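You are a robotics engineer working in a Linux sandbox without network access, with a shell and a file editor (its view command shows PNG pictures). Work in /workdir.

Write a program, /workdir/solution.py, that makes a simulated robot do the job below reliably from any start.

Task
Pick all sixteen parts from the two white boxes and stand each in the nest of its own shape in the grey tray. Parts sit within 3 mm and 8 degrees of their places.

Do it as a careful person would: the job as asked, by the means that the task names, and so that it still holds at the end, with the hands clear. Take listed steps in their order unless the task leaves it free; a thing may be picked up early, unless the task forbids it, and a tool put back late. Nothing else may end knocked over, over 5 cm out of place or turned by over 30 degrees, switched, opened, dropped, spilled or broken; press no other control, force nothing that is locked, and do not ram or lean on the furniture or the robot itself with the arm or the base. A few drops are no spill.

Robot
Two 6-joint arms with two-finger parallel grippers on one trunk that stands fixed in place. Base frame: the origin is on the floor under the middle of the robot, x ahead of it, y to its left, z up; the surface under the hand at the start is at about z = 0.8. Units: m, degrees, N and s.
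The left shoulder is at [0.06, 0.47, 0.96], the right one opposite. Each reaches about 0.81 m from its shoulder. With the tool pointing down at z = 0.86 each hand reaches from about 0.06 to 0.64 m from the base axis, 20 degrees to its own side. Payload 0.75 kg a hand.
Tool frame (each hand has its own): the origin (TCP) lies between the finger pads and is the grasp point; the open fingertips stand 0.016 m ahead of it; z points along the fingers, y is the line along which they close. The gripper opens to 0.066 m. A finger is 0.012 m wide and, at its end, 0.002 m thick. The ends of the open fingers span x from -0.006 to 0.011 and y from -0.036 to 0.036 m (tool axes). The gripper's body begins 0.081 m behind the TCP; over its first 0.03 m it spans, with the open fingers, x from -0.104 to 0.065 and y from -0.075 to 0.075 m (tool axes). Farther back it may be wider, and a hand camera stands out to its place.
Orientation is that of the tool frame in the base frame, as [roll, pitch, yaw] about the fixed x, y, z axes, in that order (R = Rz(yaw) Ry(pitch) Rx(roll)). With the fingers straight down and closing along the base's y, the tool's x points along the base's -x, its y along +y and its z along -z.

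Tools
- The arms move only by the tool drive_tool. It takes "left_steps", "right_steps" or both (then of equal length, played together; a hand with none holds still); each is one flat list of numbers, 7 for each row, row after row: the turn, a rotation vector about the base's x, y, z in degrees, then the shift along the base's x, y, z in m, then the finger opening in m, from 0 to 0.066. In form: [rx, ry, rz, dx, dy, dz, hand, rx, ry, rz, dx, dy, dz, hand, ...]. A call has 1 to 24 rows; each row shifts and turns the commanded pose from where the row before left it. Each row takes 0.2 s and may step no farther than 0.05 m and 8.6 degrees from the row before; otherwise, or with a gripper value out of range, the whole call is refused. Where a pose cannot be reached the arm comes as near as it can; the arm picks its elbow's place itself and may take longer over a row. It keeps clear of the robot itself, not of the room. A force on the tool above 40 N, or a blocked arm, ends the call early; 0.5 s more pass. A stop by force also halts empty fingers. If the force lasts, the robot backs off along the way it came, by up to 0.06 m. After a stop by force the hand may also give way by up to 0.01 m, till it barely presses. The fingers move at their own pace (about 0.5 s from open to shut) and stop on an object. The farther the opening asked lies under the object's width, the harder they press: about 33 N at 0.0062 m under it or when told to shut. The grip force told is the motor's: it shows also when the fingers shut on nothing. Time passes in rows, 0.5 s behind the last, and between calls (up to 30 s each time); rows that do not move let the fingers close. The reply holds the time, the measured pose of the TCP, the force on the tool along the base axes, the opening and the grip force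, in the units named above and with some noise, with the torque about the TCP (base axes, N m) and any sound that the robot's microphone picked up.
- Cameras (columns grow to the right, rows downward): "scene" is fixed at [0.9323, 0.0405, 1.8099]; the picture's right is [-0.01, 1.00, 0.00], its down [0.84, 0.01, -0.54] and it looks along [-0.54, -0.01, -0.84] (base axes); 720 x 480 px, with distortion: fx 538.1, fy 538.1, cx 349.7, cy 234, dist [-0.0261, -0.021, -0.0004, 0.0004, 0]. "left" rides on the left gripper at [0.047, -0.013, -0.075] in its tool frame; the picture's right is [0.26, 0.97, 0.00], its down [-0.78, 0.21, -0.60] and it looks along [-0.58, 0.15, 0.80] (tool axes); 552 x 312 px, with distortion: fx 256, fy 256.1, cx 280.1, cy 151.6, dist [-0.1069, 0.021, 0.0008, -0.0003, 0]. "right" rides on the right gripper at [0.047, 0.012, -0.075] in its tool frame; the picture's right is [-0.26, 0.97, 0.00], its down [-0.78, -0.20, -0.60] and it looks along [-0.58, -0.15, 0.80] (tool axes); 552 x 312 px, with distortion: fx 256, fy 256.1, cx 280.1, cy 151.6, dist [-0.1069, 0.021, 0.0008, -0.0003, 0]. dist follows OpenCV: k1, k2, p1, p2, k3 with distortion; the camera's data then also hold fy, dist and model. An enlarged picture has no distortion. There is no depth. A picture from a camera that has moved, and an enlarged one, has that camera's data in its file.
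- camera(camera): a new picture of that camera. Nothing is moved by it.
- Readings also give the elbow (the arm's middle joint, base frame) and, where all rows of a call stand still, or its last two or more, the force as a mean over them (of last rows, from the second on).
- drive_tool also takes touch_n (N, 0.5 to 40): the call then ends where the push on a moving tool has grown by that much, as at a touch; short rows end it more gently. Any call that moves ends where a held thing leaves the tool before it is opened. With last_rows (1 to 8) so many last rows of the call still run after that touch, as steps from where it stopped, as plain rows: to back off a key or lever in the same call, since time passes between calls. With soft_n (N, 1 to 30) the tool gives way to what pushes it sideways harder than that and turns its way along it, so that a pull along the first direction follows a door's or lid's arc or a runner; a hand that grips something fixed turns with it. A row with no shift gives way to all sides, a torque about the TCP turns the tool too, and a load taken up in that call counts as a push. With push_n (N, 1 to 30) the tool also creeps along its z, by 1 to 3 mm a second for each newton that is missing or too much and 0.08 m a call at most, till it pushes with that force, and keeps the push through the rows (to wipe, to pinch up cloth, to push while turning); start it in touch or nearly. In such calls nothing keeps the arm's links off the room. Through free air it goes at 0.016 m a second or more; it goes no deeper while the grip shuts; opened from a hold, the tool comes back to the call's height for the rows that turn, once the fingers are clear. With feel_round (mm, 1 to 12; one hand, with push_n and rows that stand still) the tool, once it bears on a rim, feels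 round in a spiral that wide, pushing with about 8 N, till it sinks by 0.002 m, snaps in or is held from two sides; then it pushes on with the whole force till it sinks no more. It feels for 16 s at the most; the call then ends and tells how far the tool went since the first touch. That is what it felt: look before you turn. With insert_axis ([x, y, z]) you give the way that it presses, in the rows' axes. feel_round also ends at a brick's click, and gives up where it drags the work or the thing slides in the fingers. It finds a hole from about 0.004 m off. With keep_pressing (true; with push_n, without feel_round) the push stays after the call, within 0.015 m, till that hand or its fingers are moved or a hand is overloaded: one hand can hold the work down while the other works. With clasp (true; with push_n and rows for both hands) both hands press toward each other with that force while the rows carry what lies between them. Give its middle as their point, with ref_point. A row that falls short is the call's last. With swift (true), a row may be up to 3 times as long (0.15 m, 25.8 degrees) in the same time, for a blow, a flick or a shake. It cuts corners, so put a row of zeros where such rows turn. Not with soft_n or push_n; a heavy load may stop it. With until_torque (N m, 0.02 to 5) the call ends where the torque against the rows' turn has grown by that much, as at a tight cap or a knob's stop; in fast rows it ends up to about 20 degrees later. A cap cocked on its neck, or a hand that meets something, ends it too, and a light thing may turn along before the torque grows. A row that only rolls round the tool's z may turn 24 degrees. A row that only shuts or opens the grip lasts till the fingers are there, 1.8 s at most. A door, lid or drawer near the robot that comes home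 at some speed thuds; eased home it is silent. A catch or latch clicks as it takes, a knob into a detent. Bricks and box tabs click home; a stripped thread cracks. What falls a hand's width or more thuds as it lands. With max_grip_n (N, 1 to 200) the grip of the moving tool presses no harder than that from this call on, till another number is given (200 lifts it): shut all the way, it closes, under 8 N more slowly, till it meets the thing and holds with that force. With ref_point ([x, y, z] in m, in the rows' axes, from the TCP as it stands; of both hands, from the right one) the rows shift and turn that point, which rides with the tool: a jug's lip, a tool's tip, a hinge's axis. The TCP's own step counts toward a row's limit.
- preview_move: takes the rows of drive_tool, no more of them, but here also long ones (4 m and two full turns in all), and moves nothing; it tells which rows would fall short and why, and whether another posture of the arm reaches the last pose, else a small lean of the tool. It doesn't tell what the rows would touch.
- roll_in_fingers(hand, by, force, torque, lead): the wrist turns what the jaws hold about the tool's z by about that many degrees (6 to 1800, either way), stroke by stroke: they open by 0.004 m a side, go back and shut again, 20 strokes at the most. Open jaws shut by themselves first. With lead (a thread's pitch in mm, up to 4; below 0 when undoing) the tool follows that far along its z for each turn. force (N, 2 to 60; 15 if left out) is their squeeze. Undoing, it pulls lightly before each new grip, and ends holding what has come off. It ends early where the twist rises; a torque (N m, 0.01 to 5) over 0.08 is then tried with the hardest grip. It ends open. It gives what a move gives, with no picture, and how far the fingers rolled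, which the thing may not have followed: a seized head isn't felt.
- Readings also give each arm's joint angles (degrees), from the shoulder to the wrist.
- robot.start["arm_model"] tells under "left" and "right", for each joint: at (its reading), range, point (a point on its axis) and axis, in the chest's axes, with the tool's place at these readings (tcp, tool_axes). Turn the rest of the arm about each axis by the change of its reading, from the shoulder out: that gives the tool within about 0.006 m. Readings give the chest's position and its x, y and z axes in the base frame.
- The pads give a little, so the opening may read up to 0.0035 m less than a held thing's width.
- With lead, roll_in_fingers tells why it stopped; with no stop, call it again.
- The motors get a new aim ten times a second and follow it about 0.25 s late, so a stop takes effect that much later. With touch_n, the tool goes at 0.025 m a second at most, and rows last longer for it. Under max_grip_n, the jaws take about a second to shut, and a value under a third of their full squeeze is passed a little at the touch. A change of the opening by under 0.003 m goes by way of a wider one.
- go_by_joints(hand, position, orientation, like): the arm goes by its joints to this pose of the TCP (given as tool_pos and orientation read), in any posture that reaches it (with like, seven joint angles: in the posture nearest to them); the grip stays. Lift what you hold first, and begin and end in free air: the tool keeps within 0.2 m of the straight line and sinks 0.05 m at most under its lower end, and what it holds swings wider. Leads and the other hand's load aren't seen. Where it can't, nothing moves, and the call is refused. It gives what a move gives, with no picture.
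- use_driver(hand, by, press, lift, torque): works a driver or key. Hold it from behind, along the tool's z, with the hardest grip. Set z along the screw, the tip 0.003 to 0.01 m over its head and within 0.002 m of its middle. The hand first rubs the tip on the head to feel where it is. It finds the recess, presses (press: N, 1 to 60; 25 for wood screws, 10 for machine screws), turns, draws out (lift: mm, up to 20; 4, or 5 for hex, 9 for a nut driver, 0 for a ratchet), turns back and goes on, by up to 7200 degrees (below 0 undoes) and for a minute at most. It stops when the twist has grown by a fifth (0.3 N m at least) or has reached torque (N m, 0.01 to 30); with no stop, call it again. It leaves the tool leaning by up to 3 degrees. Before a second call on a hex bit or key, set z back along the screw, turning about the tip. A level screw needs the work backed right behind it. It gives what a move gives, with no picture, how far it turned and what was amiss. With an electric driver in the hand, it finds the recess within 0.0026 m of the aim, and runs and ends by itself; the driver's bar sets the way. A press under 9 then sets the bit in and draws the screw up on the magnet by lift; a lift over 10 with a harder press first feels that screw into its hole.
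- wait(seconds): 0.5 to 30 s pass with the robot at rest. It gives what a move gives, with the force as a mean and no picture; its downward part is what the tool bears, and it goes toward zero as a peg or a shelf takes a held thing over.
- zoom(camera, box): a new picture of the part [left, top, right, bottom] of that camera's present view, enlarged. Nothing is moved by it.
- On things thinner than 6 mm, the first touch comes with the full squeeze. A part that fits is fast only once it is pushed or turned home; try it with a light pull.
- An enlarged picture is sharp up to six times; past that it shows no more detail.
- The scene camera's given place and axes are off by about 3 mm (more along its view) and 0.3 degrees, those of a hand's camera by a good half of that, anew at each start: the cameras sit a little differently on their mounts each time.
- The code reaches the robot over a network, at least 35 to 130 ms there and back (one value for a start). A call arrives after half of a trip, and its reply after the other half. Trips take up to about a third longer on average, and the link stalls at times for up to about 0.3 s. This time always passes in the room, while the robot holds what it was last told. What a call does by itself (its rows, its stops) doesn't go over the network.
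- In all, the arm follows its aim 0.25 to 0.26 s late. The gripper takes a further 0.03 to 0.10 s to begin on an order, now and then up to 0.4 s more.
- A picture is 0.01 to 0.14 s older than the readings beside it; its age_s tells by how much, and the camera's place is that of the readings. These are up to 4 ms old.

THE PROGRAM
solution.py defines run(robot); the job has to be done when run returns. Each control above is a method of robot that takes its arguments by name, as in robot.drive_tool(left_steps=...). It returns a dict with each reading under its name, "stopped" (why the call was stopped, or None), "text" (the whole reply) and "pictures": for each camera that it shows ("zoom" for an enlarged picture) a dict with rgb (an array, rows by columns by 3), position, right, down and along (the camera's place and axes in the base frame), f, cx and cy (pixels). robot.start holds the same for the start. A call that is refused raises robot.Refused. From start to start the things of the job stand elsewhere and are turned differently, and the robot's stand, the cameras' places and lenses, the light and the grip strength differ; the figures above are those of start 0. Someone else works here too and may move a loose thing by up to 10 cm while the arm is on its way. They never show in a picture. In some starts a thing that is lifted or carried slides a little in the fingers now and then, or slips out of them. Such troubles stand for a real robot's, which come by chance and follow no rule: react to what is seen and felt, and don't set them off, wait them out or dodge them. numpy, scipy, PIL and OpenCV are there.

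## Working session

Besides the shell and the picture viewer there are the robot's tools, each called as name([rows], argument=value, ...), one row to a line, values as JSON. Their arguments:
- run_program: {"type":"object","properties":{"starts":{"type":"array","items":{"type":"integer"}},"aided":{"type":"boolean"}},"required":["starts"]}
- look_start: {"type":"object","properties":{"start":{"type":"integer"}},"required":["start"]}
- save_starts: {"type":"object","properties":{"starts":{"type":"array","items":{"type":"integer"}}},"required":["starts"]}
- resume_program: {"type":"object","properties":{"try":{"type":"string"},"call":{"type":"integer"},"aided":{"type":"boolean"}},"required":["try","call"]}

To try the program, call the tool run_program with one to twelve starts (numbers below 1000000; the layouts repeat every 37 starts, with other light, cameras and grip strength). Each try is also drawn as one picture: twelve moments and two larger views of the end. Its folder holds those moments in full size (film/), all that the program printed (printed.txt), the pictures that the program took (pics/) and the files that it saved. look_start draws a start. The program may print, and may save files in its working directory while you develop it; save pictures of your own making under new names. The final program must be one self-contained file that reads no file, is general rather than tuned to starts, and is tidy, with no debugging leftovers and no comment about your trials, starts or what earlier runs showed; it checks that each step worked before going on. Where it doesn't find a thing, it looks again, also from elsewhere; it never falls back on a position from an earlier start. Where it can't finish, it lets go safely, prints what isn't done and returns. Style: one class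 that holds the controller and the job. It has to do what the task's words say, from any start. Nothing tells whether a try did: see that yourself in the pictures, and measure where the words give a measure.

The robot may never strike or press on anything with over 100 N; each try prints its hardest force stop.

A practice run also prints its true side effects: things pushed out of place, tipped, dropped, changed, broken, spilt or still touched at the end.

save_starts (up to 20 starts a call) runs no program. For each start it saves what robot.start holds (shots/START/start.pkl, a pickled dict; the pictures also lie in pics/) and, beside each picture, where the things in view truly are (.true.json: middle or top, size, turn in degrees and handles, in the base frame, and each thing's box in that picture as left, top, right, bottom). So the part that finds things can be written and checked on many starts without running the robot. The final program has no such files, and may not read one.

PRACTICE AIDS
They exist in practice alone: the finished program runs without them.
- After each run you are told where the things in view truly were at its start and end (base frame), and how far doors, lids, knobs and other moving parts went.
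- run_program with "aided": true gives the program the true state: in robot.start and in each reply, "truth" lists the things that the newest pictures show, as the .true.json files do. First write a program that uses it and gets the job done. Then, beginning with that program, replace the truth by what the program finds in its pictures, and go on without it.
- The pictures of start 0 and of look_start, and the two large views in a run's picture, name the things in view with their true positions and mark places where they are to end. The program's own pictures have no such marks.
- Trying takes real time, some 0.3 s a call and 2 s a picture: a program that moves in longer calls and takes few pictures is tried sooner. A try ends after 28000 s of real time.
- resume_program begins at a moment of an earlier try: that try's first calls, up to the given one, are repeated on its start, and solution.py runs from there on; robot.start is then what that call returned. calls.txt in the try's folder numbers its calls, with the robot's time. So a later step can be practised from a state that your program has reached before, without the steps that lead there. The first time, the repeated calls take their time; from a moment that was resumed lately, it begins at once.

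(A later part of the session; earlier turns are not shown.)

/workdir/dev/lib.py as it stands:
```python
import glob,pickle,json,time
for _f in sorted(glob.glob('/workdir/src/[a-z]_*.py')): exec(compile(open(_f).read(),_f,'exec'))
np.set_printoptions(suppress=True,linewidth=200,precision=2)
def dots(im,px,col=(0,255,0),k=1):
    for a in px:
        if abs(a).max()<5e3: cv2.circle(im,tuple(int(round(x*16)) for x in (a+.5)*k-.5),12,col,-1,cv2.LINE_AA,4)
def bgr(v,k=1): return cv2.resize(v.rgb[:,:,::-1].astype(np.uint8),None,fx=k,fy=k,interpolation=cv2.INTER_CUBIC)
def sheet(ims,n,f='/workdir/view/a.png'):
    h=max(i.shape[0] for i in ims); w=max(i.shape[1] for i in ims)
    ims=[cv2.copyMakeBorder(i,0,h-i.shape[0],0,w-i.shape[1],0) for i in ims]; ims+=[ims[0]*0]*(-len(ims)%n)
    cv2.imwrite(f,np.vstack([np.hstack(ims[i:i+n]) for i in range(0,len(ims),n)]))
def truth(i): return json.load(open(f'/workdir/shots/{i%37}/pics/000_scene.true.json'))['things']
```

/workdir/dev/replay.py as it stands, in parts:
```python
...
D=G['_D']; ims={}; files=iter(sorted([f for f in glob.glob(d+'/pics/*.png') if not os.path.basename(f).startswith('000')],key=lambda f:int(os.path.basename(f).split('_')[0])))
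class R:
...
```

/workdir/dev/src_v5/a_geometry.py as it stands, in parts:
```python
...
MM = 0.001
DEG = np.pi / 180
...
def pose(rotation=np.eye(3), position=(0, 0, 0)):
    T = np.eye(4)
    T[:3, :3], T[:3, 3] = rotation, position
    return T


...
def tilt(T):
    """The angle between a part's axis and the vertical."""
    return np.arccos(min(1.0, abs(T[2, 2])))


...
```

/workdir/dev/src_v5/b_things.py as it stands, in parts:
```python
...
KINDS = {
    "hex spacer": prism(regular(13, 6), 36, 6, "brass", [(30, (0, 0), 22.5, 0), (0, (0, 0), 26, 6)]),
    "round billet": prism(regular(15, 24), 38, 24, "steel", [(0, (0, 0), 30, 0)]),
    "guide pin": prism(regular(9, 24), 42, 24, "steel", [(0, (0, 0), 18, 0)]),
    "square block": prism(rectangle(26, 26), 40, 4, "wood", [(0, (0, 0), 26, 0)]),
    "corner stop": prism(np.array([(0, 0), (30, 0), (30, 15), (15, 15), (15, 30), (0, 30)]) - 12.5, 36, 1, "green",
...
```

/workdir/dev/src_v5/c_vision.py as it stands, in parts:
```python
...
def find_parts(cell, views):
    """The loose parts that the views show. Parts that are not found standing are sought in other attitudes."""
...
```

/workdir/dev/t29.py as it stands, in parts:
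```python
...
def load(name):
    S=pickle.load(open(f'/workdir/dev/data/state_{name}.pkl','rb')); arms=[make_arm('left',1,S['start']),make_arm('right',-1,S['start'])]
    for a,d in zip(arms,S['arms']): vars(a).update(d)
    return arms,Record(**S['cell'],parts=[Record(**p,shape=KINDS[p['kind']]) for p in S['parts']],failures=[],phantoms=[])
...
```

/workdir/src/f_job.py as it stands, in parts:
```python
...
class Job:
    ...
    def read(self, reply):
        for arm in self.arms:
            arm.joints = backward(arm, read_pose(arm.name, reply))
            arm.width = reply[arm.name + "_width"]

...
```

View /workdir/view/a.png

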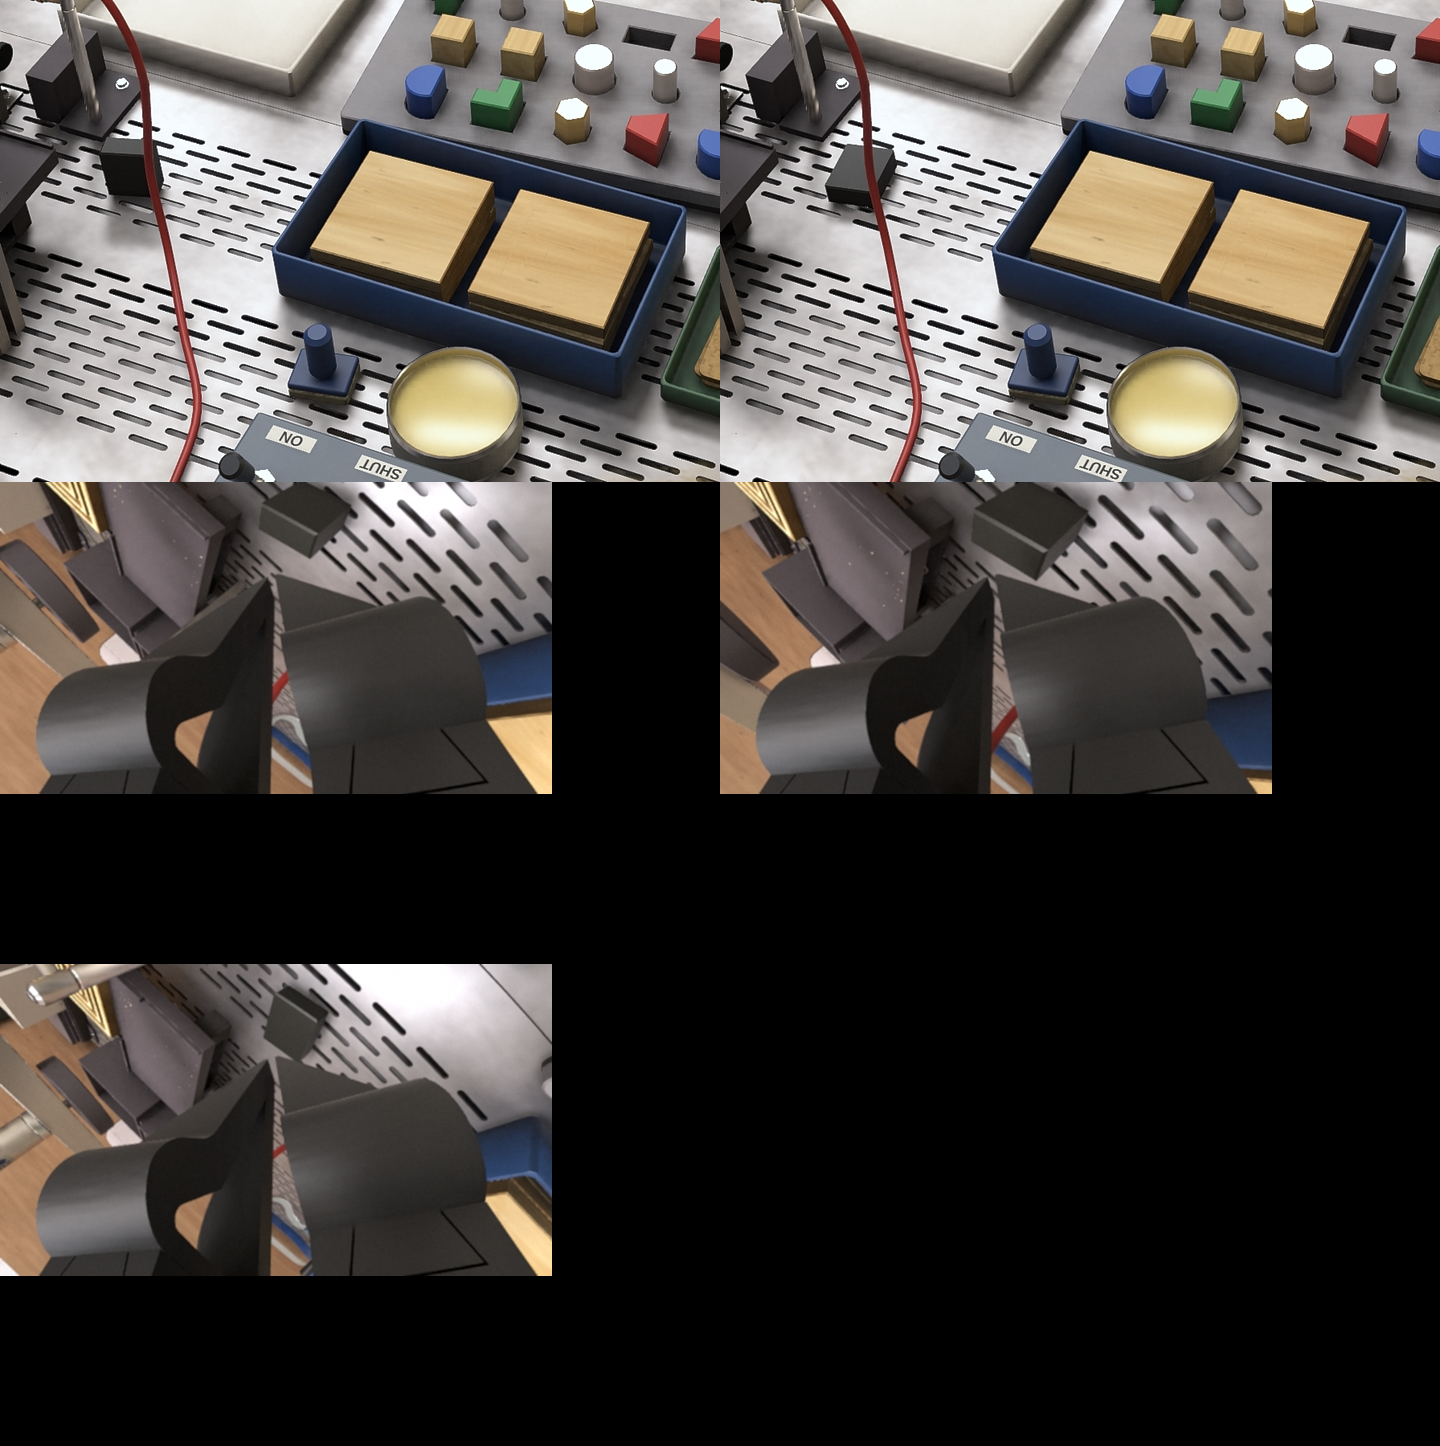

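```bash
cd /workdir && cat dev/debug_tail.py | cut -c1-260; cat > dev/t51.py <<'EOF'
"""t51.py RUN CALL : stores cell and views of a survey"""
import sys
src=open('/workdir/dev/replay.py').read().split('def dots')[0]; exec(src)
D.hook=lambda *a:None; D.cache=found; D.log=open('/tmp/replay.txt','w'); G['run'](R()); J=D.job
def plain(o):
    if isinstance(o,G['Record']): return ('REC',{k:plain(v) for k,v in vars(o).items() if k not in('shape',)})
    if isinstance(o,list): return [plain(x) for x in o]
    return o
for v in J.views: v.maps.clear(); v.before=None if v.before is v else v.before
for v in J.views:
    if v.before: v.before.before=None; v.before.maps.clear()
pickle.dump(plain([J.cell,J.views]),open(f'/workdir/dev/data/views_{run}_{want[0]}.pkl','wb'))
EOF
OMP_NUM_THREADS=1 python3 dev/t51.py 031_start1005 603 & OMP_NUM_THREADS=1 python3 dev/t51.py 031_start1005 652; wait; sed -n '1,/^def match_part/p' src/c_vision.py
```

```text
# ======== development only
import pickle as _pk, time as _tm, traceback as _tb, os as _os
cv2.setNumThreads(1)
np.set_printoptions(suppress=True, linewidth=200, precision=1)
_D = Record(calls=[], t=0.0, truth=None, log=None, stop=LIMIT, t0=_tm.process_time(), n=0, fits=None, recent=[], found=[], cache=[], hook=None)
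def _log(*a):
    s = f"[{len(_D.calls)} {_D.t:.0f}s c{_tm.process_time()-_D.t0:.0f}] " + " ".join(f"{x:.2f}" if isinstance(x, (float, np.floating)) else str(x) for x in a)
    if _D.log: _D.log.write(s + "\n"); _D.log.flush()
class _Rec:
    def __init__(s, r): s.r, s.start, s.Refused = r, r.start, r.Refused
    def __getattr__(s, name):
        def f(**kw):
            r = getattr(s.r, name)(**kw)
            c = dict(r); c["pictures"] = {k: {a: b for a, b in p.items() if a != "rgb"} for k, p in (r.get("pictures") or {}).items()}
            _D.calls.append((name, kw, c)); _D.t = r.get("time_s", _D.t)
            if r.get("pictures"): _D.truth = r.get("truth")
            if name == "drive_tool":
                if r["stopped"] or any(not l.startswith(("left_", "right_", "chest", "time_s", "stops so")) and "joints allow" not in l for l in r["text"].split("\n")): _log("  REPLY", r["stopped"], [l for l in r["text"].split("\n") if not l.startswith(("left_
                _D.last = r
            return r
        return f
def _d(A, B): d = difference(A, B); return np.r_[d[:3] / MM, d[3:] / DEG]
def _wrap(owner, name, after=None, before=None):
    old = getattr(owner, name) if owner else globals()[name]
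    def new(*a, **k):
        b = before(*a, **k) if before else None
        try: r = old(*a, **k)
        except RuntimeError as e:
            if not getattr(e, "seen", 0): _log("FAIL", name, e, _sc()); e.seen = 1
            raise
        if after: after(r, b, *a, **k)
        return r
    setattr(owner, name, new) if owner else globals().__setitem__(name, new)
def _sc():
    s = '/'.join(f'{100*f.score:.0f}' for f in _D.recent[-2:]); _D.recent = []; return s
def _mp(r, b, *a, **k):
    _D.fits = r; _D.recent = _D.recent[-1:] + [r]
    if _D.hook: _D.hook("match", r, a, k)
_wrap(None, "match_part", _mp)
_wrap(None, "tray_support", lambda r, b, *a: (setattr(_D, "sup", r), _D.hook and _D.hook("tray", r, a, {})))
_wrap(None, "learn_errors", lambda r, b, arm, cam: _log("calib", arm.name, b, _D.sup[0], _D.sup[1]), lambda arm, cam: _d(cam, true_pose(arm, arm.joints) @ lens(arm)))
_wrap(None, "is_seated", lambda r, b, view, tray, nest: (r or nest in _D.job.cell.filled) and _log("  seated", nest, NESTS[nest][0], r, _sc(), _d(_D.fits.pose, seat(tray, nest))[[0, 1, 5]]))
_wrap(Job, "survey", lambda r, b, s: _log("SURVEY tray", s.cell.tray[:2, 3] / MM, "filled", len(s.cell.filled), "; ".join(f"{p.kind[:5]} {p.pose[0,3]/MM:.0f},{p.pose[1,3]/MM:.0f} t{tilt(p.pose)/DEG:.0f} s{p.score*100:.0f}" for p in s.cell.parts), "MISSING", mi
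_wrap(None, "spot_outline", lambda r, b, view, edges, guess, *a: view.dist is None and _log("  outline", r[:2, 3] / MM, _d(r, guess)[[0, 1, 5]], len(edges)))
def _tr(s, m):
    _D.n += 1
    if _D.n > _D.stop: raise SystemExit
    _log("MOVE", m.arm.name, m.part.kind, m.part.pose[:2, 3] / MM, "nest", m.nest, "w", round(m.grip.width / MM), "cost", m.start.cost, m.end.cost, "lean", [round(tilt(e.pose @ m.grip.pose) / DEG) for e in (m.start, m.end)], "q5", [round(backward(m.arm, e.pose
_wrap(Job, "transfer", None, _tr)
_wrap(Job, "see_part", lambda r, b, s, arm, p, w: _log("  part", _sc(), _d(p.pose, b)), lambda s, arm, p, w: p.pose)
_wrap(Job, "see_load", lambda r, b, s, arm, *a, **k: _log("  load", _sc(), _d(arm.load.held, b), "w", arm.width / MM), lambda s, arm, *a, **k: arm.load.held)
def _st(r, b, s, arm, view, tray, nest):
    x = ""
    if arm.load:
        P = true_pose(arm, arm.joints) @ arm.load.held; G = nearest_twin(arm.load.shape, seat(r, nest), P); f = shift(-Z * np.sign(P[2, 2]) * arm.load.shape.height / 2)
        x = f"miss {_d(P @ f, G @ f) - [0, 0, 13.3, 0, 0, 0]}"; _D.goal = G @ f, f
    _log("  tray", _D.sup[0], _D.sup[1], _d(seat(r, nest), seat(tray, nest))[[0, 1, 2, 5]], x)
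_wrap(Job, "see_tray", _st)
def _sr(r, b, s, arm, target, pace=0.4, pressing=False):
    if pressing and hasattr(_D, "goal"): _log("  PRESS", _d(true_pose(arm, arm.joints) @ arm.load.held @ _D.goal[1], _D.goal[0]) - [0, 0, 13.3, 0, 0, 0], "F", _D.last[arm.name + "_ft_force"])
    else: _log("  steer", _d(true_pose(arm, arm.joints), target))
_wrap(Job, "steer", _sr)
_wrap(Job, "drive", lambda r, b, s, arm, path, pace, learning: pace == 0.1 and _log("  DRAG", _d(true_pose(arm, arm.joints), true_pose(arm, path[-1])), _D.last[arm.name + "_ft_force"]))
_wrap(Job, "travel", lambda r, b, s, arm, target: _log("  travel", _d(true_pose(arm, arm.joints), target)))
_fp = find_parts
def find_parts(*a):
    r = [Record(**p, shape=KINDS[p["kind"]]) for p in _D.cache.pop(0)] if _D.cache else _fp(*a)
    _D.found.append([{k: v for k, v in vars(p).items() if k != "shape"} for p in r]); _D.recent = []
    return r
for _n in ("work", "approach", "pick", "insert", "set_down"): _wrap(Job, _n)
def run(robot):
    _D.log = _D.log or open("log.txt", "w")
    try:
        _D.job = Job(_Rec(robot)); _D.job.run()
    except SystemExit: pass
    finally:
        if not _D.hook: _pk.dump((robot.start, _D.calls, _D.found), open("out.pkl", "wb"))
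        _log("END rss", __import__("resource").getrusage(0).ru_maxrss // 1024)
Looking again, because the right arm was stopped (stopped in row 10 (right hand): the held thing left the tool; the commanded pose is now the measured one).
Looking again, because the pusher head is not where it was seen.
Looking again, because the pusher head is not where it was seen.
Looking again, because the pusher head is not where it was seen.
Looking again, because the pusher head is not where it was seen.
Looking again, because the pusher head is not where it was seen.
Looking again, because the pusher head is not where it was seen.
Looking again, because the right arm was stopped (stopped in row 10 (right hand): the held thing left the tool; the commanded pose is now the measured one).
Looking again, because the pusher head is not where it was seen.
Looking again, because the pusher head is not where it was seen.
Looking again, because the pusher head is not where it was seen.
Looking again, because the pusher head is not where it was seen.
Looking again, because the pusher head is not where it was seen.
Looking again, because the pusher head is not where it was seen.
# ---------------------------------------------------------------- pictures

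DIRECTIONS = 12
SEED_STEP = 30 * MM
SURE = 0.72
STILL = np.zeros((1, 2))
# What is added to a match's score, standing and otherwise: steel shows faintly, and stray lines mimic dull parts.
BIAS = {"steel": (0.08, -0.05), "black": (0, -0.13), "wood": (0, -0.06), "brass": (0, -0.06)}
LEVEL = np.array([0.02, 0.02, 1e-5, 1e-5, 1e-5, 0.3])
LOOSE = np.array([0.02, 0.02, 1e-5, 0.3, 0.3, 0.3])
UNBOUND = np.array([0.02, 0.02, 0.02, 0.3, 0.3, 0.3])


def camera_pose(picture):
    axes = np.stack([picture["right"], picture["down"], picture["along"]], 1)
    return pose(Rotation.from_matrix(axes).as_matrix(), picture["position"])


def make_view(picture, camera, grey=np.ones(3)):
    """A picture with its camera's pose; grey is the tray's tint as that camera shows it."""
    return Record(camera=camera, f=np.array([picture["f"], picture.get("fy", picture["f"])]),
                  centre=np.array([picture["cx"], picture["cy"]]), dist=picture.get("dist"), rgb=picture["rgb"],
                  size=np.array(picture["rgb"].shape[1::-1]), grey=grey, maps={}, fingers=[], before=None)


def project(view, points):
    local = apply(inverse(view.camera), points)
    xy = local[..., :2] / np.maximum(local[..., 2:], 1e-3)
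    if view.dist is not None:
        k1, k2, p1, p2, k3 = view.dist
        xy = np.clip(xy, -3, 3)
        r = np.minimum((xy * xy).sum(-1, keepdims=True), 3)
        xy = xy * (1 + r * (k1 + r * (k2 + r * k3)) + 2 * (xy @ [p2, p1])[..., None]) + r * [p2, p1]
    return xy * view.f + view.centre


def in_picture(view, pixels, border=3):
    return ((pixels >= border) & (pixels < view.size - 1 - border)).all(-1)


def pixel_size(view, point):
    return max(apply(inverse(view.camera), point)[2], 0.02) / view.f[0]


def sample(image, pixels):
    """Interpolate an image at a two-dimensional array of pixel positions."""
    return cv2.remap(image, pixels.astype(np.float32), None, cv2.INTER_LINEAR, borderMode=cv2.BORDER_REPLICATE)


def ramp(value, zero, one):
    return np.clip((value - zero) / (one - zero), 0, 1)


def softened(view):
    """A view's picture, smoothed and scaled so that its grain is alike in light and shade."""
    if "soft" not in view.maps:
        view.maps["soft"] = cv2.GaussianBlur(np.sqrt(np.float32(view.rgb) + 8), (0, 0), 0.8)
    return view.maps["soft"]


def edge_maps(view):
    """The grain of a view and, for each direction, each pixel's distance (in twentieths) to an edge with that normal."""
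    if "edges" not in view.maps:
        smooth = cv2.GaussianBlur(softened(view), (0, 0), 0.6)
        bands = np.dstack([smooth.mean(2), (smooth[..., 0] - smooth[..., 2]) / 2, (smooth[..., 0] - smooth[..., 1]) / 2])
        gx, gy = (cv2.Sobel(bands, cv2.CV_32F, *order, scale=1 / 8) for order in ((1, 0), (0, 1)))
        best = np.hypot(gx, gy).argmax(2)[..., None]
        gx, gy = (np.take_along_axis(g, best, 2)[..., 0] for g in (gx, gy))
        strength = np.hypot(gx, gy)
        grain = max(float(np.percentile(strength[strength > 1e-3], 30)), 0.015)
        thin = cv2.Canny(*((g * 1000).astype(np.int16) for g in (gx, gy)), 2000 * grain, 3500 * grain, L2gradient=True) > 0
        direction = np.arctan2(gy, gx) * DIRECTIONS / np.pi
        maps = []
        for i in range(DIRECTIONS):
            match = thin & (abs((direction - i + DIRECTIONS / 2) % DIRECTIONS - DIRECTIONS / 2) < 1.3)
            maps.append(np.minimum(cv2.distanceTransform((~match).astype(np.uint8), cv2.DIST_L2, 3) * 20, 255))
        view.maps["edges"] = grain, np.array(maps).astype(np.uint8)
    return view.maps["edges"]


def colour_map(view, colour):
    """How well each pixel suits a colour, from 0 to 1."""
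    if colour not in view.maps:
        rgb = cv2.GaussianBlur(np.float32(view.rgb), (0, 0), 1.0) / np.float32(view.grey) + 6
        red, blue = np.log(rgb[..., 0] / rgb[..., 1]), np.log(rgb[..., 2] / rgb[..., 1])
        light = rgb.max(2) / np.percentile(rgb[::4, ::4, 1], 80)
        glare, bright = ramp(np.float32(view.rgb[..., 0]), 235, 250), ramp(light, 1.15, 1.4)
        view.maps[colour] = {
            "red": lambda: ramp(red, 0.3, 0.6) * ramp(red + 2 * blue, -0.2, 0.1),
            "green": lambda: ramp(-red, 0.1, 0.3) * ramp(-blue, 0.05, 0.2),
            "blue": lambda: ramp(blue - red, 0.25, 0.55) * ramp(blue, 0.1, 0.25),
            "brass": lambda: np.maximum(ramp(red - blue, 0.15, 0.35) * ramp(-blue, 0.08, 0.2) * ramp(red, 0.7, 0.5),
                                        np.maximum(glare, bright) / 2),
            "wood": lambda: (ramp(red - blue + 0.3 * glare + 0.12 * bright, 0.36, 0.56)
                             * ramp(0.08 * glare - blue, 0.18, 0.32) * ramp(red, 0.7, 0.5)),
            "black": lambda: ramp(light, 0.75, 0.5) * ramp(np.hypot(red, blue), 0.35, 0.2),
            "steel": lambda: ramp(light, 0.1, 0.25) * ramp(np.hypot(red, blue), 0.6, 0.4),
        }[colour]().astype(np.float32)
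    return view.maps[colour]


def image_edges(view, T, edges):
    """World points, pixels and picture normals of model edges at a pose."""
    points = apply(T, edges[:, 0])
    pixels = project(view, points)
    tangents = project(view, apply(T, edges[:, 0] + 1e-4 * edges[:, 1])) - pixels
    return points, pixels, unit(tangents) @ [[0, 1], [-1, 0]]


def nearest_edges(view, pixels, normals, reach, signed):
    """The offset along each normal to the likeliest edge, and how far it can be trusted."""
    steps = np.arange(-reach - 1.25, reach + 1.3, 0.25)
    profile = sample(softened(view), pixels[:, None] + normals[:, None] * steps[:, None])
    if signed:
        profile = profile * (profile / profile.max(1, keepdims=True)) ** 3 / 4
    slope = (profile[:, 6:] - profile[:, :-6]) / 1.5
    slope = slope.mean(2) if signed else np.sqrt((slope ** 2).mean(2))
    slope, steps = slope / edge_maps(view)[0], steps[4:-4]
    before, middle, after = slope[:, :-2], slope[:, 1:-1], slope[:, 2:]
    peaks = np.where((middle >= before) & (middle > after) & (middle > 1.5), middle, 0)
    pick = np.arange(len(pixels)), (np.sqrt(peaks) * np.exp(-(steps / reach) ** 2)).argmax(1)
    bend = np.minimum((before + after - 2 * middle)[pick], -1e-6)
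    offsets = steps[pick[1]] + 0.25 * np.clip((before - after)[pick] / (2 * bend), -0.5, 0.5)
    return offsets, ramp(peaks[pick], 1.5, 6) * in_picture(view, pixels)


def fit(view, edges_at, T, spread, reaches, prior=None, pivot=None, signed=False):
    """Move a pose until the model's edges lie on the picture's.

    spread holds the expected shift and turn (about the pivot) from the prior pose; reaches holds the search
    distance in pixels for each round. Signed edges are dark on their left and light on their right.
    """
    prior = T if prior is None else prior
    anchor = shift(apply(inverse(T), T[:3, 3] if pivot is None else pivot))
    stiffness = np.diag(1 / np.square(spread))
    for reach in reaches:
        edges = edges_at(T)
        if len(edges) < 6:
            break
        points, pixels, normals = image_edges(view, T, edges)
        offsets, trust = nearest_edges(view, pixels, normals, reach, signed)
        centre = (T @ anchor)[:3, 3]
        pull = np.stack([((project(view, points + 1e-5 * axis) - pixels) * normals).sum(1) / 1e-5 for axis in (X, Y, Z)], 1)
        jacobian = np.hstack([pull, np.cross(points - centre, pull)])
        back = stiffness @ difference(prior @ anchor, T @ anchor)
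        step = np.zeros(6)
        for scale in (0.8, 0.5, 0.35, 0.35):
            weights = trust / (1 + ((offsets - jacobian @ step) / (scale * reach)) ** 2) ** 2
            step = np.linalg.solve(jacobian.T * weights @ jacobian + stiffness, jacobian.T * weights @ offsets + back)
        T = motion(step, centre) @ T
    return T


def gather(view, image, pixels, moves, layers=0):
    """An image's values at the pixels, for each of a number of moves of them all."""
    pixels, moves = np.rint(np.clip(pixels, -9999, 9999)).astype(np.int32), np.rint(moves).astype(np.int32)
    width, height = view.size
    columns = np.clip(pixels[..., 0] + moves[:, :1], 0, width - 1)
    rows = np.clip(pixels[..., 1] + moves[:, 1:], 0, height - 1)
    return image.ravel()[(rows + layers * height) * width + columns]


def edge_support(view, pixels, normals, moves=STILL, tolerance=2.5, weights=None):
    """The share of model edges that lie near picture edges of their direction, for each move."""
    layers = np.rint(np.arctan2(normals[:, 1], normals[:, 0]) * DIRECTIONS / np.pi).astype(np.int32) % DIRECTIONS
    gaps = gather(view, edge_maps(view)[1], pixels, moves, layers)
    return np.average(np.maximum(1 - (gaps / np.float32(20 * tolerance)) ** 2, 0), 1, weights)


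def visible_edges(view, shape, T, screens=()):
    """A part's edges that the camera can see, and which of them belong to its silhouette."""
    eye = apply(inverse(T), view.camera[:3, 3])
    first, second = (((eye - shape.edges[:, 0]) * shape.edges[:, i]).sum(1) > 0 for i in (2, 3))
    seen = np.flatnonzero((first != second) | (first & shape.sharp))
    if len(shape.bodies) > 1:
        seen = seen[~hidden(shape.edges[seen, 0], eye, shape.bodies, -1.05 * CHAMFER)]
    if screens:
        seen = seen[~hidden(apply(T, shape.edges[seen, 0]), view.camera[:3, 3], screens)]
    return shape.edges[seen], (first != second)[seen]


def part_scores(view, shape, T, moves, tolerance, screens=()):
    """How well a part at a pose suits the picture (0 to 1), and how much of it it explains, for each move in pixels."""
    edges, silhouette = visible_edges(view, shape, T)
    points, pixels, normals = image_edges(view, T, edges)
    shown = in_picture(view, pixels) & ~hidden(points, view.camera[:3, 3], screens)
    scores = np.zeros(len(moves))
    if (silhouette & shown).sum() < 10:
        return scores, scores
    stride = 1 if len(moves) == 1 else 2
    outline, middle = pixels[silhouette & shown][::2 * stride], project(view, T[:3, 3])
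    colours = colour_map(view, shape.colour)
    inside = gather(view, colours, middle + 0.8 * (outline - middle), moves).mean(1)
    live, used = inside > 0.25, np.flatnonzero(shown)[::stride]
    if not live.any():
        return scores, scores
    spots = pixels[used] @ [1, 1j] * pixel_size(view, T[:3, 3])
    weights = (0.5 + 0.5 * silhouette[used]) / np.maximum(1 - abs(spots - spots[:, None]) / (3 * MM * stride), 0).sum(1)
    scores[live] = edge_support(view, pixels[used], normals[used], moves[live], tolerance, weights)
    if shape.colour not in ("steel", "brass"):
        outside = gather(view, colours, middle + 1.25 * (outline - middle), moves[live]).mean(1)
        scores[live] = 0.75 * scores[live] + 0.25 * ramp(inside[live] - outside, 0, 0.7)
    scores *= ramp(inside, 0.1, 0.55) * ramp(shown.mean(), -0.3, 0.55)
    return scores, np.maximum(scores - 0.35, 0) * weights.sum()


def match_part(view, shape, guesses, window, spread, screens=(), keep=3, prior=None, pivot=None):
```

```bash
cd /workdir && cat > dev/t52.py <<'EOF'
from lib import *
import lib,sys
def views(name):
    def un(o):
        if isinstance(o,tuple) and o and isinstance(o[0],str) and o[0]=='REC':
            r=Record(**{k:un(v) for k,v in o[1].items()})
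            if hasattr(r,'kind'): r.shape=KINDS[r.kind]
            return r
        if isinstance(o,list): return [un(x) for x in o]
        return o
    return un(pickle.load(open(f'/workdir/dev/data/views_{name}.pkl','rb')))
if __name__=='__main__':
    cell,V=views(sys.argv[1]); print([(p.kind,p.pose[:2,3]/MM) for p in cell.phantoms])
    old=lib.likeliest; S=[]
    def lk(c,s,l): S[:]=s; return old(c,s,l)
    lib.likeliest=lk
    r=find_parts(cell,V)
    for p in sorted(S,key=lambda p:-p.score)[:14]+[None]+[p for p in S if np.linalg.norm(p.pose[:2,3]-(.61,-.367))<.04]:
        print(p and (p.pose[:3,3]/MM,round(tilt(p.pose)/DEG),round(p.score,2),round(p.novelty,2),round(p.evidence,1)))
EOF
OMP_NUM_THREADS=1 python3 dev/t52.py 031_start1005_603 > /tmp/a & OMP_NUM_THREADS=1 python3 dev/t52.py 031_start1005_652 > /tmp/b; wait; cat /tmp/a /tmp/b | sed 's/np.float64//g;s/array//g'
```

```text
[('pusher head', ([ 630.7 , -365.65])), ('pusher head', ([ 521.5 , -591.69])), ('pusher head', ([ 630.68, -365.8 ])), ('pusher head', ([ 545.13, -580.95])), ('pusher head', ([ 526.25, -586.74])), ('pusher head', ([ 582.5 , -365.84]))]
(([ 623.3 , -365.29,  808.78]), 90, (0.84), (0.12), (19.9))
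(([ 623.34, -365.27,  808.79]), 90, (0.83), (0.13), (19.7))
(([ 623.28, -365.31,  808.75]), 90, (0.83), (0.12), (19.8))
(([ 623.29, -365.3 ,  808.76]), 90, (0.83), (0.12), (19.7))
(([ 623.3 , -365.3 ,  808.76]), 90, (0.83), (0.12), (19.7))
(([ 543.91, -582.17,  822.  ]), 0, (0.67), 0.0, (2.9))
(([ 545.29, -580.79,  822.  ]), 0, (0.65), 0.0, (2.7))
(([ 521.32, -591.83,  818.  ]), 90, (0.63), 0.0, (4.1))
(([ 523.03, -603.8 ,  822.  ]), 0, (0.62), 0.0, (2.3))
(([ 639.98, -359.46,  819.3 ]), 89, (0.59), (0.09), (9.5))
(([ 521.38, -591.82,  822.  ]), 0, (0.58), 0.0, (3.1))
(([523.14,   9.59, 824.96]), 71, (0.55), 0.0, (7.4))
(([ 370.38, -292.07,  828.9 ]), 41, (0.53), 0.0, (10.7))
(([523.61,  14.42, 825.97]), 65, (0.53), 0.0, (7.3))
None
(([ 646.59, -356.53,  822.  ]), 0, (0.47), (0.02), (4.1))
(([ 639.98, -359.46,  819.3 ]), 89, (0.59), (0.09), (9.5))
(([ 623.29, -365.3 ,  808.76]), 90, (0.83), (0.12), (19.7))
(([ 633.74, -345.93,  820.12]), 87, (0.51), (0.08), (6.8))
(([ 623.28, -365.31,  808.75]), 90, (0.83), (0.12), (19.8))
(([ 623.3 , -365.3 ,  808.76]), 90, (0.83), (0.12), (19.7))
(([ 638.09, -355.41,  827.24]), 22, (0.32), (0.02), (6.9))
(([ 638.24, -352.6 ,  828.1 ]), 28, (0.52), (0.07), (13.8))
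(([ 638.07, -352.75,  827.98]), 27, (0.5), (0.08), (12.4))
(([ 640.48, -349.19,  828.62]), 28, (0.37), (0.04), (9.1))
(([ 621.57, -358.31,  819.23]), 81, (0.44), (0.06), (5.8))
(([ 639.26, -351.67,  829.15]), 47, (0.38), (0.04), (9.2))
(([ 623.3 , -365.29,  808.78]), 90, (0.84), (0.12), (19.9))
(([ 623.34, -365.27,  808.79]), 90, (0.83), (0.13), (19.7))
(([ 633.41, -359.18,  816.42]), 69, (0.47), (0.08), (11.3))
[('pusher head', ([ 630.7 , -365.65])), ('pusher head', ([ 521.5 , -591.69])), ('pusher head', ([ 630.68, -365.8 ])), ('pusher head', ([ 545.13, -580.95])), ('pusher head', ([ 526.25, -586.74])), ('pusher head', ([ 582.5 , -365.84]))]
(([ 623.3 , -365.29,  808.78]), 90, (0.84), (0.12), (19.9))
(([ 623.34, -365.27,  808.79]), 90, (0.83), (0.13), (19.7))
(([ 623.28, -365.31,  808.75]), 90, (0.83), (0.12), (19.8))
(([ 623.29, -365.3 ,  808.76]), 90, (0.83), (0.12), (19.7))
(([ 623.3 , -365.3 ,  808.76]), 90, (0.83), (0.12), (19.7))
(([ 543.91, -582.17,  822.  ]), 0, (0.67), 0.0, (2.9))
(([ 545.29, -580.79,  822.  ]), 0, (0.65), 0.0, (2.7))
(([ 521.32, -591.83,  818.  ]), 90, (0.63), 0.0, (4.1))
(([ 523.03, -603.8 ,  822.  ]), 0, (0.62), 0.0, (2.3))
(([468.78, 345.01, 822.  ]), 0, (0.62), 0.0, (10.0))
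(([ 535.78, -429.1 ,  828.  ]), 0, (0.62), 0.0, (9.0))
(([408.83, 106.27, 822.  ]), 0, (0.62), 0.0, (5.8))
(([ 639.98, -359.46,  819.3 ]), 89, (0.59), (0.09), (9.5))
(([ 521.38, -591.82,  822.  ]), 0, (0.58), 0.0, (3.1))
None
(([ 646.59, -356.53,  822.  ]), 0, (0.47), (0.02), (4.1))
(([ 639.98, -359.46,  819.3 ]), 89, (0.59), (0.09), (9.5))
(([ 623.29, -365.3 ,  808.76]), 90, (0.83), (0.12), (19.7))
(([ 633.74, -345.93,  820.12]), 87, (0.51), (0.08), (6.8))
(([ 623.28, -365.31,  808.75]), 90, (0.83), (0.12), (19.8))
(([ 623.3 , -365.3 ,  808.76]), 90, (0.83), (0.12), (19.7))
(([ 600.05, -365.39,  822.1 ]), 81, (0.46), 0.0, (7.8))
(([ 624.08, -368.66,  809.81]), 90, (0.45), 0.0, (8.5))
(([ 623.33, -365.16,  809.54]), 88, (0.53), 0.0, (11.9))
(([ 623.29, -365.23,  809.58]), 87, (0.52), 0.0, (11.5))
(([ 618.88, -362.16,  812.12]), 88, (0.45), 0.0, (9.2))
(([ 623.71, -364.39,  821.48]), 84, (0.36), 0.0, (5.2))
(([ 638.09, -355.41,  827.24]), 22, (0.32), (0.02), (6.9))
(([ 638.24, -352.6 ,  828.1 ]), 28, (0.52), (0.07), (13.8))
(([ 638.07, -352.75,  827.98]), 27, (0.5), (0.08), (12.4))
(([ 640.48, -349.19,  828.62]), 28, (0.37), (0.04), (9.1))
(([ 592.85, -360.79,  825.57]), 22, (0.31), 0.0, (6.2))
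(([ 592.85, -360.8 ,  825.55]), 22, (0.31), 0.0, (6.1))
(([ 597.28, -360.48,  825.31]), 30, (0.31), 0.0, (5.7))
(([ 592.8 , -360.74,  825.58]), 22, (0.31), 0.0, (6.3))
(([ 621.57, -358.31,  819.23]), 81, (0.44), (0.06), (5.8))
(([ 639.26, -351.67,  829.15]), 47, (0.38), (0.04), (9.2))
(([ 623.3 , -365.29,  808.78]), 90, (0.84), (0.12), (19.9))
(([ 623.34, -365.27,  808.79]), 90, (0.83), (0.13), (19.7))
(([ 633.41, -359.18,  816.42]), 69, (0.47), (0.08), (11.3))
(([ 590.77, -360.92,  823.11]), 46, (0.3), 0.0, (4.9))
(([ 624.1 , -368.67,  809.81]), 90, (0.45), 0.0, (8.5))
(([ 618.79, -361.98,  812.41]), 87, (0.45), 0.0, (9.1))
(([ 600.67, -365.47,  821.52]), 77, (0.53), 0.0, (9.9))
(([ 599.07, -365.06,  821.96]), 82, (0.48), 0.0, (7.0))
```

```bash
cd /workdir && cp -r src dev/src_v6 && for f in runs/0[123]*/log.txt; do grep -q " w 0 cost" $f && { echo "== $f"; python3 - $f <<'EOF'
import sys,re
L=open(sys.argv[1]).read().split('\n'); last=''
for i,l in enumerate(L):
    if 'SURVEY' in l: last=l
    if ' w 0 cost' in l:
        k=l.split()[5][:5]; print('  ',re.findall(k[:4]+r'[^;]*',last)[:2],re.sub(r' \d+s c\d+','',l)[:100])
        o=[]
        for m in L[i+1:i+14]:
            if 'MOVE' in m or 'SURVEY' in m: o.append(m.split('] ',1)[1][:70]); break
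            if ' part ' in m or 'FAIL' in m or 'DRAG' in m: o.append(re.sub(r'\s+',' ',m.split('] ',1)[1])[:26])
        print('        ',o)
EOF
}; done 2>&1 | cut -c1-260 | head -80
```

```text
== runs/016_start21/log.txt
   ["feed cam']"] [896] MOVE right feed cam [ 661.6 -138.6] nest None w 0 cost 7.43 28.12 lean [36, 36] q5 [-86, -93]
         ['FAIL see_part the feed cam']
== runs/016_start30/log.txt
   ['squar 629,-231 t0 s88'] [407] MOVE right square block [ 629.3 -230.8] nest None w 0 cost 23.16 4.24 lean [38, 38] q5 [-41, -
         [' part 79 [ 1.5 0.9 0.1 -0.', ' part 85 [ 0.3 0. 0.3 -0. ', 'FAIL see_part the square b']
   ['feed  503,-456 t83 s62 MISSING []'] [582] MOVE right feed cam [ 505.7 -436.9] nest None w 0 cost 50.19 23.60 lean [46, 46] q5 [-72, -78]
         [' part 66 [ 1.7 0.7 0. 0. -', ' part 89 [ 0.1 -0. 0.4 0. ', 'FAIL steer the right arm w']
   ["feed cam']"] [674] MOVE right feed cam [ 506.3 -437.3] nest None w 0 cost 62.83 21.68 lean [55, 55] q5 [-105, -11
         [' part 74 [ 2.2 0.7 0.1 0. ', ' part 80 [ 0.1 -0.1 0.1 -0', 'FAIL steer the right arm w']
== runs/017_start23/log.txt
   ['feed  595,-491 t0 s86 MISSING []'] [17] MOVE right feed cam [ 595. -491.] nest None w 0 cost 31.72 11.24 lean [39, 39] q5 [-70, -81]
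         [' part 83 [ 4.5 2.1 0.2 -0.', ' part 87 [ 0.5 -0.1 0.3 -0', ' DRAG [ 1.7 5.2 5.7 -0.2 -', ' part 85 [ 2.4 6.3 0.2 -0.', 'MOVE right feed cam [ 584.1 -527. ] nest None w 25 cost 11.33 4.49 lea']
== runs/018_start30/log.txt
   ["feed cam']"] [96] MOVE right feed cam [ 506.  -437.5] nest None w 0 cost 22.03 6.74 lean [24, 24] q5 [59, 46]
         [' part 86 [-0.6 0.2 0. 0. -', ' part 74 [ 0.3 -0.1 0.1 0.', ' DRAG [ 1.2 3.9 5.8 0.1 -0']
== runs/019_start38/log.txt
   ['guide 761,373 t19 s67 MISSING []'] [524] MOVE left guide pin [760.5 373.1] nest None w 0 cost 12.20 9.17 lean [48, 48] q5 [0, 14]
         ['FAIL see_part the guide pi']
== runs/019_start60/log.txt
   ['feed  605,-495 t0 s93 MISSING []'] [583] MOVE right feed cam [ 605.4 -494.6] nest None w 0 cost 31.92 11.47 lean [38, 38] q5 [85, 80]
         [' part 51 [ 1.2 -0.1 0. 0. ', 'FAIL see_part the feed cam']
   ['feed  605,-495 t0 s91 MISSING []'] [605] MOVE right feed cam [ 605.4 -494.6] nest None w 0 cost 32.20 11.43 lean [38, 38] q5 [-93, -99]
         [' part 80 [ 2.2 -0.3 0.2 0.', ' part 83 [-0.6 -0.3 0.5 0.', ' part 83 [-0.4 -0.2 0.5 0.', ' DRAG [ 2.2 4.9 5.7 0.2 -0', ' part 69 [ 1.2 4. 0. 0. 0.', 'MOVE right feed cam [ 589.4 -535.6] nest None w 25 cost 11.00 4.53 lea']
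== runs/020_start61/log.txt
   ['hex s 533,-184 t86 s60 MISSING []'] [633] MOVE right hex spacer [ 533.3 -184. ] nest None w 0 cost 0.56 6.07 lean [12, 12] q5 [2, -4]
         ['FAIL see_part the hex spac']
== runs/022_start13/log.txt
   ["guide 552,-28 t83 s64 MISSING ['feed cam']"] [722] MOVE right guide pin [ 645.1 -440.4] nest None w 0 cost 73.83 17.95 lean [55, 55] q5 [137, 150
         ['FAIL see_part the guide pi']
   ["guide 412,-21 t75 s64 MISSING ['feed cam']"] [856] MOVE right guide pin [ 657.8 -317. ] nest None w 0 cost 4.94 10.44 lean [19, 19] q5 [-113, -10
         ['FAIL see_part the guide pi']
== runs/022_start15/log.txt
   ['hex s 348,188 t89 s97'] [667] MOVE left hex spacer [347.7 188.5] nest None w 0 cost 1.48 8.52 lean [0, 0] q5 [0, 0]
         ['FAIL see_part the hex spac']
   ['hex s 344,192 t87 s100'] [685] MOVE left hex spacer [343.8 192. ] nest None w 0 cost 0.16 10.95 lean [0, 0] q5 [-29, -36]
         ['FAIL see_part the hex spac']
== runs/022_start18/log.txt
   ['clamp 531,-515 t89 s106 MISSING []'] [770] MOVE right clamp wedge [ 530.6 -515.4] nest None w 0 cost 3.99 15.83 lean [28, 28] q5 [-58, -6
         [' part 86 [ 4.8 0.9 1.7 0.9', ' part 82 [ 0. -0.1 0.2 -0.', ' DRAG [-1.3 1.4 -1.3 0. 0.', 'FAIL see_part the clamp we']
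   ['clamp 541,-538 t89 s98 MISSING []'] [799] MOVE right clamp wedge [ 543.8 -539.8] nest None w 0 cost 6.29 13.86 lean [28, 28] q5 [-27, -3
         [' part 67 [-3.6 2. 3.8 -3.1', ' part 75 [ 1. 0.3 -0.2 -1.', ' part 76 [-0.2 0.4 -0. -0.', 'FAIL transfer the fingers ']
   ['clamp 545,-541 t0 s74 MISSING []'] [823] MOVE right clamp wedge [ 545.2 -541.1] nest None w 0 cost 5.64 0.89 lean [28, 28] q5 [124, 115
         ['FAIL see_part the clamp we']
   ['clamp 539,-537 t90 s109 MISSING []'] [843] MOVE right clamp wedge [ 539.3 -536.8] nest None w 0 cost 3.82 13.33 lean [19, 19] q5 [73, 66]
         [' part 88 [ 4.1 1.6 1.8 -2.', ' part 84 [-0.3 -0.2 1.2 -0', ' DRAG [ 1. 1.9 0.2 0.3 0.2', 'FAIL see_part the clamp we']
== runs/024_start122/log.txt
   ['hex s 672,-426 t0 s95', 'hex s 468,292 t0 s78'] [277] MOVE right hex spacer [ 672.4 -426. ] nest None w 0 cost 4.04 9.28 lean [28, 28] q5 [43, 45]
         [' part 84 [ 1.6 -0.8 0.2 -0', ' part 86 [ 0.1 0.1 0.3 0. ', ' part 84 [ 0.2 0.1 0.2 0. ', ' DRAG [-1.4 -0.5 -2.5 -0.3', 'FAIL see_part the hex spac']
   ['hex s 468,292 t0 s75', 'hex s 672,-417 t90 s74 MISSING []'] [552] MOVE right hex spacer [ 672.  -416.6] nest None w 0 cost 11.95 37.91 lean [24, 24] q5 [-31, -2
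         [' part 80 [ 0.5 0.3 2. -0.1', ' part 73 [ 2. 0.4 -1.7 0.1', ' DRAG [-0.9 -1.1 -1.3 -0.2', 'FAIL see_part the hex spac']
   ['hex s 672,-397 t87 s92 MISSING []'] [580] MOVE right hex spacer [ 672.1 -397.2] nest None w 0 cost 20.56 17.82 lean [24, 24] q5 [-1, 3]
         [' part 88 [ 1. -0.3 0.6 -0.', ' part 74 [ 1.2 -0.2 -0.8 -', ' DRAG [ 3.1 -6.2 5.8 -0.1 ', 'FAIL see_part the hex spac']
   ['hex s 694,-378 t90 s97 MISSING []'] [606] MOVE right hex spacer [ 693.8 -377.8] nest None w 0 cost 5.07 19.91 lean [36, 36] q5 [-2, 6]
         [' part 86 [ 1.4 -0. 1.1 -0.', ' part 84 [ 0.2 -0.1 0.2 -0', ' part 83 [ 0.3 0.2 -0.2 -0', ' DRAG [ 3.2 -7.9 5.7 -0.2 ', ' part 81 [ -0. -14.7 -0.9 ', 'MOVE right hex spacer [ 714.1 -348. ] nest None w 36 cost 18.76 3.63 l']
== runs/024_start134/log.txt
   ['feed  400,-486 t0 s95', 'feed  607,-498 t0 s79'] [443] MOVE right feed cam [ 607.3 -498.2] nest None w 0 cost 31.94 11.32 lean [38, 38] q5 [86, 81]
         [' part 56 [ 1.7 1.4 -0. 0. ', 'FAIL see_part the feed cam']
   ['feed  607,-498 t0 s79 MISSING []'] [504] MOVE right feed cam [ 607.3 -498.1] nest None w 0 cost 32.20 10.28 lean [38, 38] q5 [-93, -98]
         [' part 72 [ 3.6 2.3 0.1 0. ', ' part 79 [-0.5 -0.7 0.4 -0', ' DRAG [ 2.4 6.5 5.9 0.1 -0', ' part 76 [ 1.5 7.4 0.1 0. ', 'MOVE right feed cam [ 593.4 -533.4] nest None w 25 cost 11.13 2.18 lea']
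== runs/024_start138/log.txt
   ['pushe 648,-282 t90 s81 MISSING []'] [541] MOVE right pusher head [ 648.4 -281.8] nest None w 0 cost 3.58 64.26 lean [28, 28] q5 [42, 46]
         [' part 89 [ 1.4 0.2 0.6 1.5', ' part 87 [ 0.2 0.1 -0. -0.', ' DRAG [ 5.6 -10.1 6. 0. -0', ' part 82 [ 5.1 -5.9 0.1 -0', 'MOVE right pusher head [ 655.1 -239.5] nest None w 0 cost 4.68 21.03 l']
   ['pushe 648,-282 t90 s81 MISSING []'] [552] MOVE right pusher head [ 655.1 -239.5] nest None w 0 cost 4.68 21.03 lean [28, 28] q5 [40, 43]
         [' part 86 [ 0.6 -0.3 -0.4 0', ' part 84 [ 0. -0.1 0.4 -0.', ' DRAG [ 5.4 -7.3 5.6 0.1 -', ' part 82 [ 5.1 -5.9 0.1 0.', 'MOVE right pusher head [ 660.9 -197.8] nest None w 44 cost 24.80 4.84 ']
== runs/030_start141/log.txt
   ['squar 438,-520 t0 s85', 'squar 632,-238 t0 s82'] [376] MOVE right square block [ 631.9 -238.4] nest None w 0 cost 10.77 4.22 lean [38, 38] q5 [-127, 
         [' part 82 [ 2. -0. 0.1 0. -', ' part 60 [-0. 0.6 -0. 0. 0', ' part 56 [ 0.5 -0.6 0. 0. ', ' DRAG [ 0.9 2.3 5.7 0.4 -0', ' part 66 [ 5.7 5.4 0. 0. 0']
   ['feed  508,-446 t0 s67 MISSING []'] [430] MOVE right feed cam [ 508.3 -446.5] nest None w 0 cost 22.05 6.83 lean [24, 24] q5 [59, 46]
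         [' part 87 [ 1.5 1.5 0. 0. -', ' part 74 [ 0. -0.1 -0.1 0.', ' DRAG [ 2.4 4.8 6.2 -0. -1', ' part 81 [ 4.5 3. -0. -0. ', 'MOVE right feed cam [ 496.  -486.4] nest None w 25 cost 9.12 6.00 lean']
== runs/030_start239/log.txt
   ['pushe 551,-310 t0 s88'] [409] MOVE right pusher head [ 550.9 -310.2] nest None w 0 cost 2.25 3.57 lean [24, 24] q5 [-2, 2]
         [' part 80 [ 2. -0.3 0. -0. ', ' part 80 [-0.1 0. 0.2 0. -', ' DRAG [ 1.3 2.8 4.9 0.2 -0', 'FAIL see_part the pusher h']
== runs/030_start248/log.txt
   ['squar 373,-455 t0 s110', 'squar 592,-442 t0 s89'] [444] MOVE right square block [ 592.1 -441.7] nest None w 0 cost 14.88 7.72 lean [46, 46] q5 [117, 1
         [' part 88 [ 3.2 -0.4 0.5 -0', ' part 91 [-0.1 0.5 0.9 -0.', ' DRAG [-0.1 -0.7 -0. 0.1 0', 'FAIL see_part the square b']
   ['squar 592,-443 t0 s88 MISSING []'] [473] MOVE right square block [ 591.7 -443. ] nest None w 0 cost 17.68 10.65 lean [38, 38] q5 [156, 
         [' part 89 [ 1.7 -0.3 0.3 0.', ' part 90 [ 0. 0.1 0.4 -0. ', ' DRAG [ 1.7 -2.5 5.3 -0.2 ', ' part 89 [ 4.9 -5.5 0.1 -0', 'MOVE right square block [ 580.  -404.3] nest 7 w 26 cost 22.67 6.33 le']
== runs/031_start1002/log.txt
   ['feed  724,-240 t0 s91', 'feed  694,-172 t0 s90'] [546] MOVE right feed cam [ 724.4 -239.7] nest None w 0 cost 17.74 10.26 lean [50, 50] q5 [-8, 12]
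```

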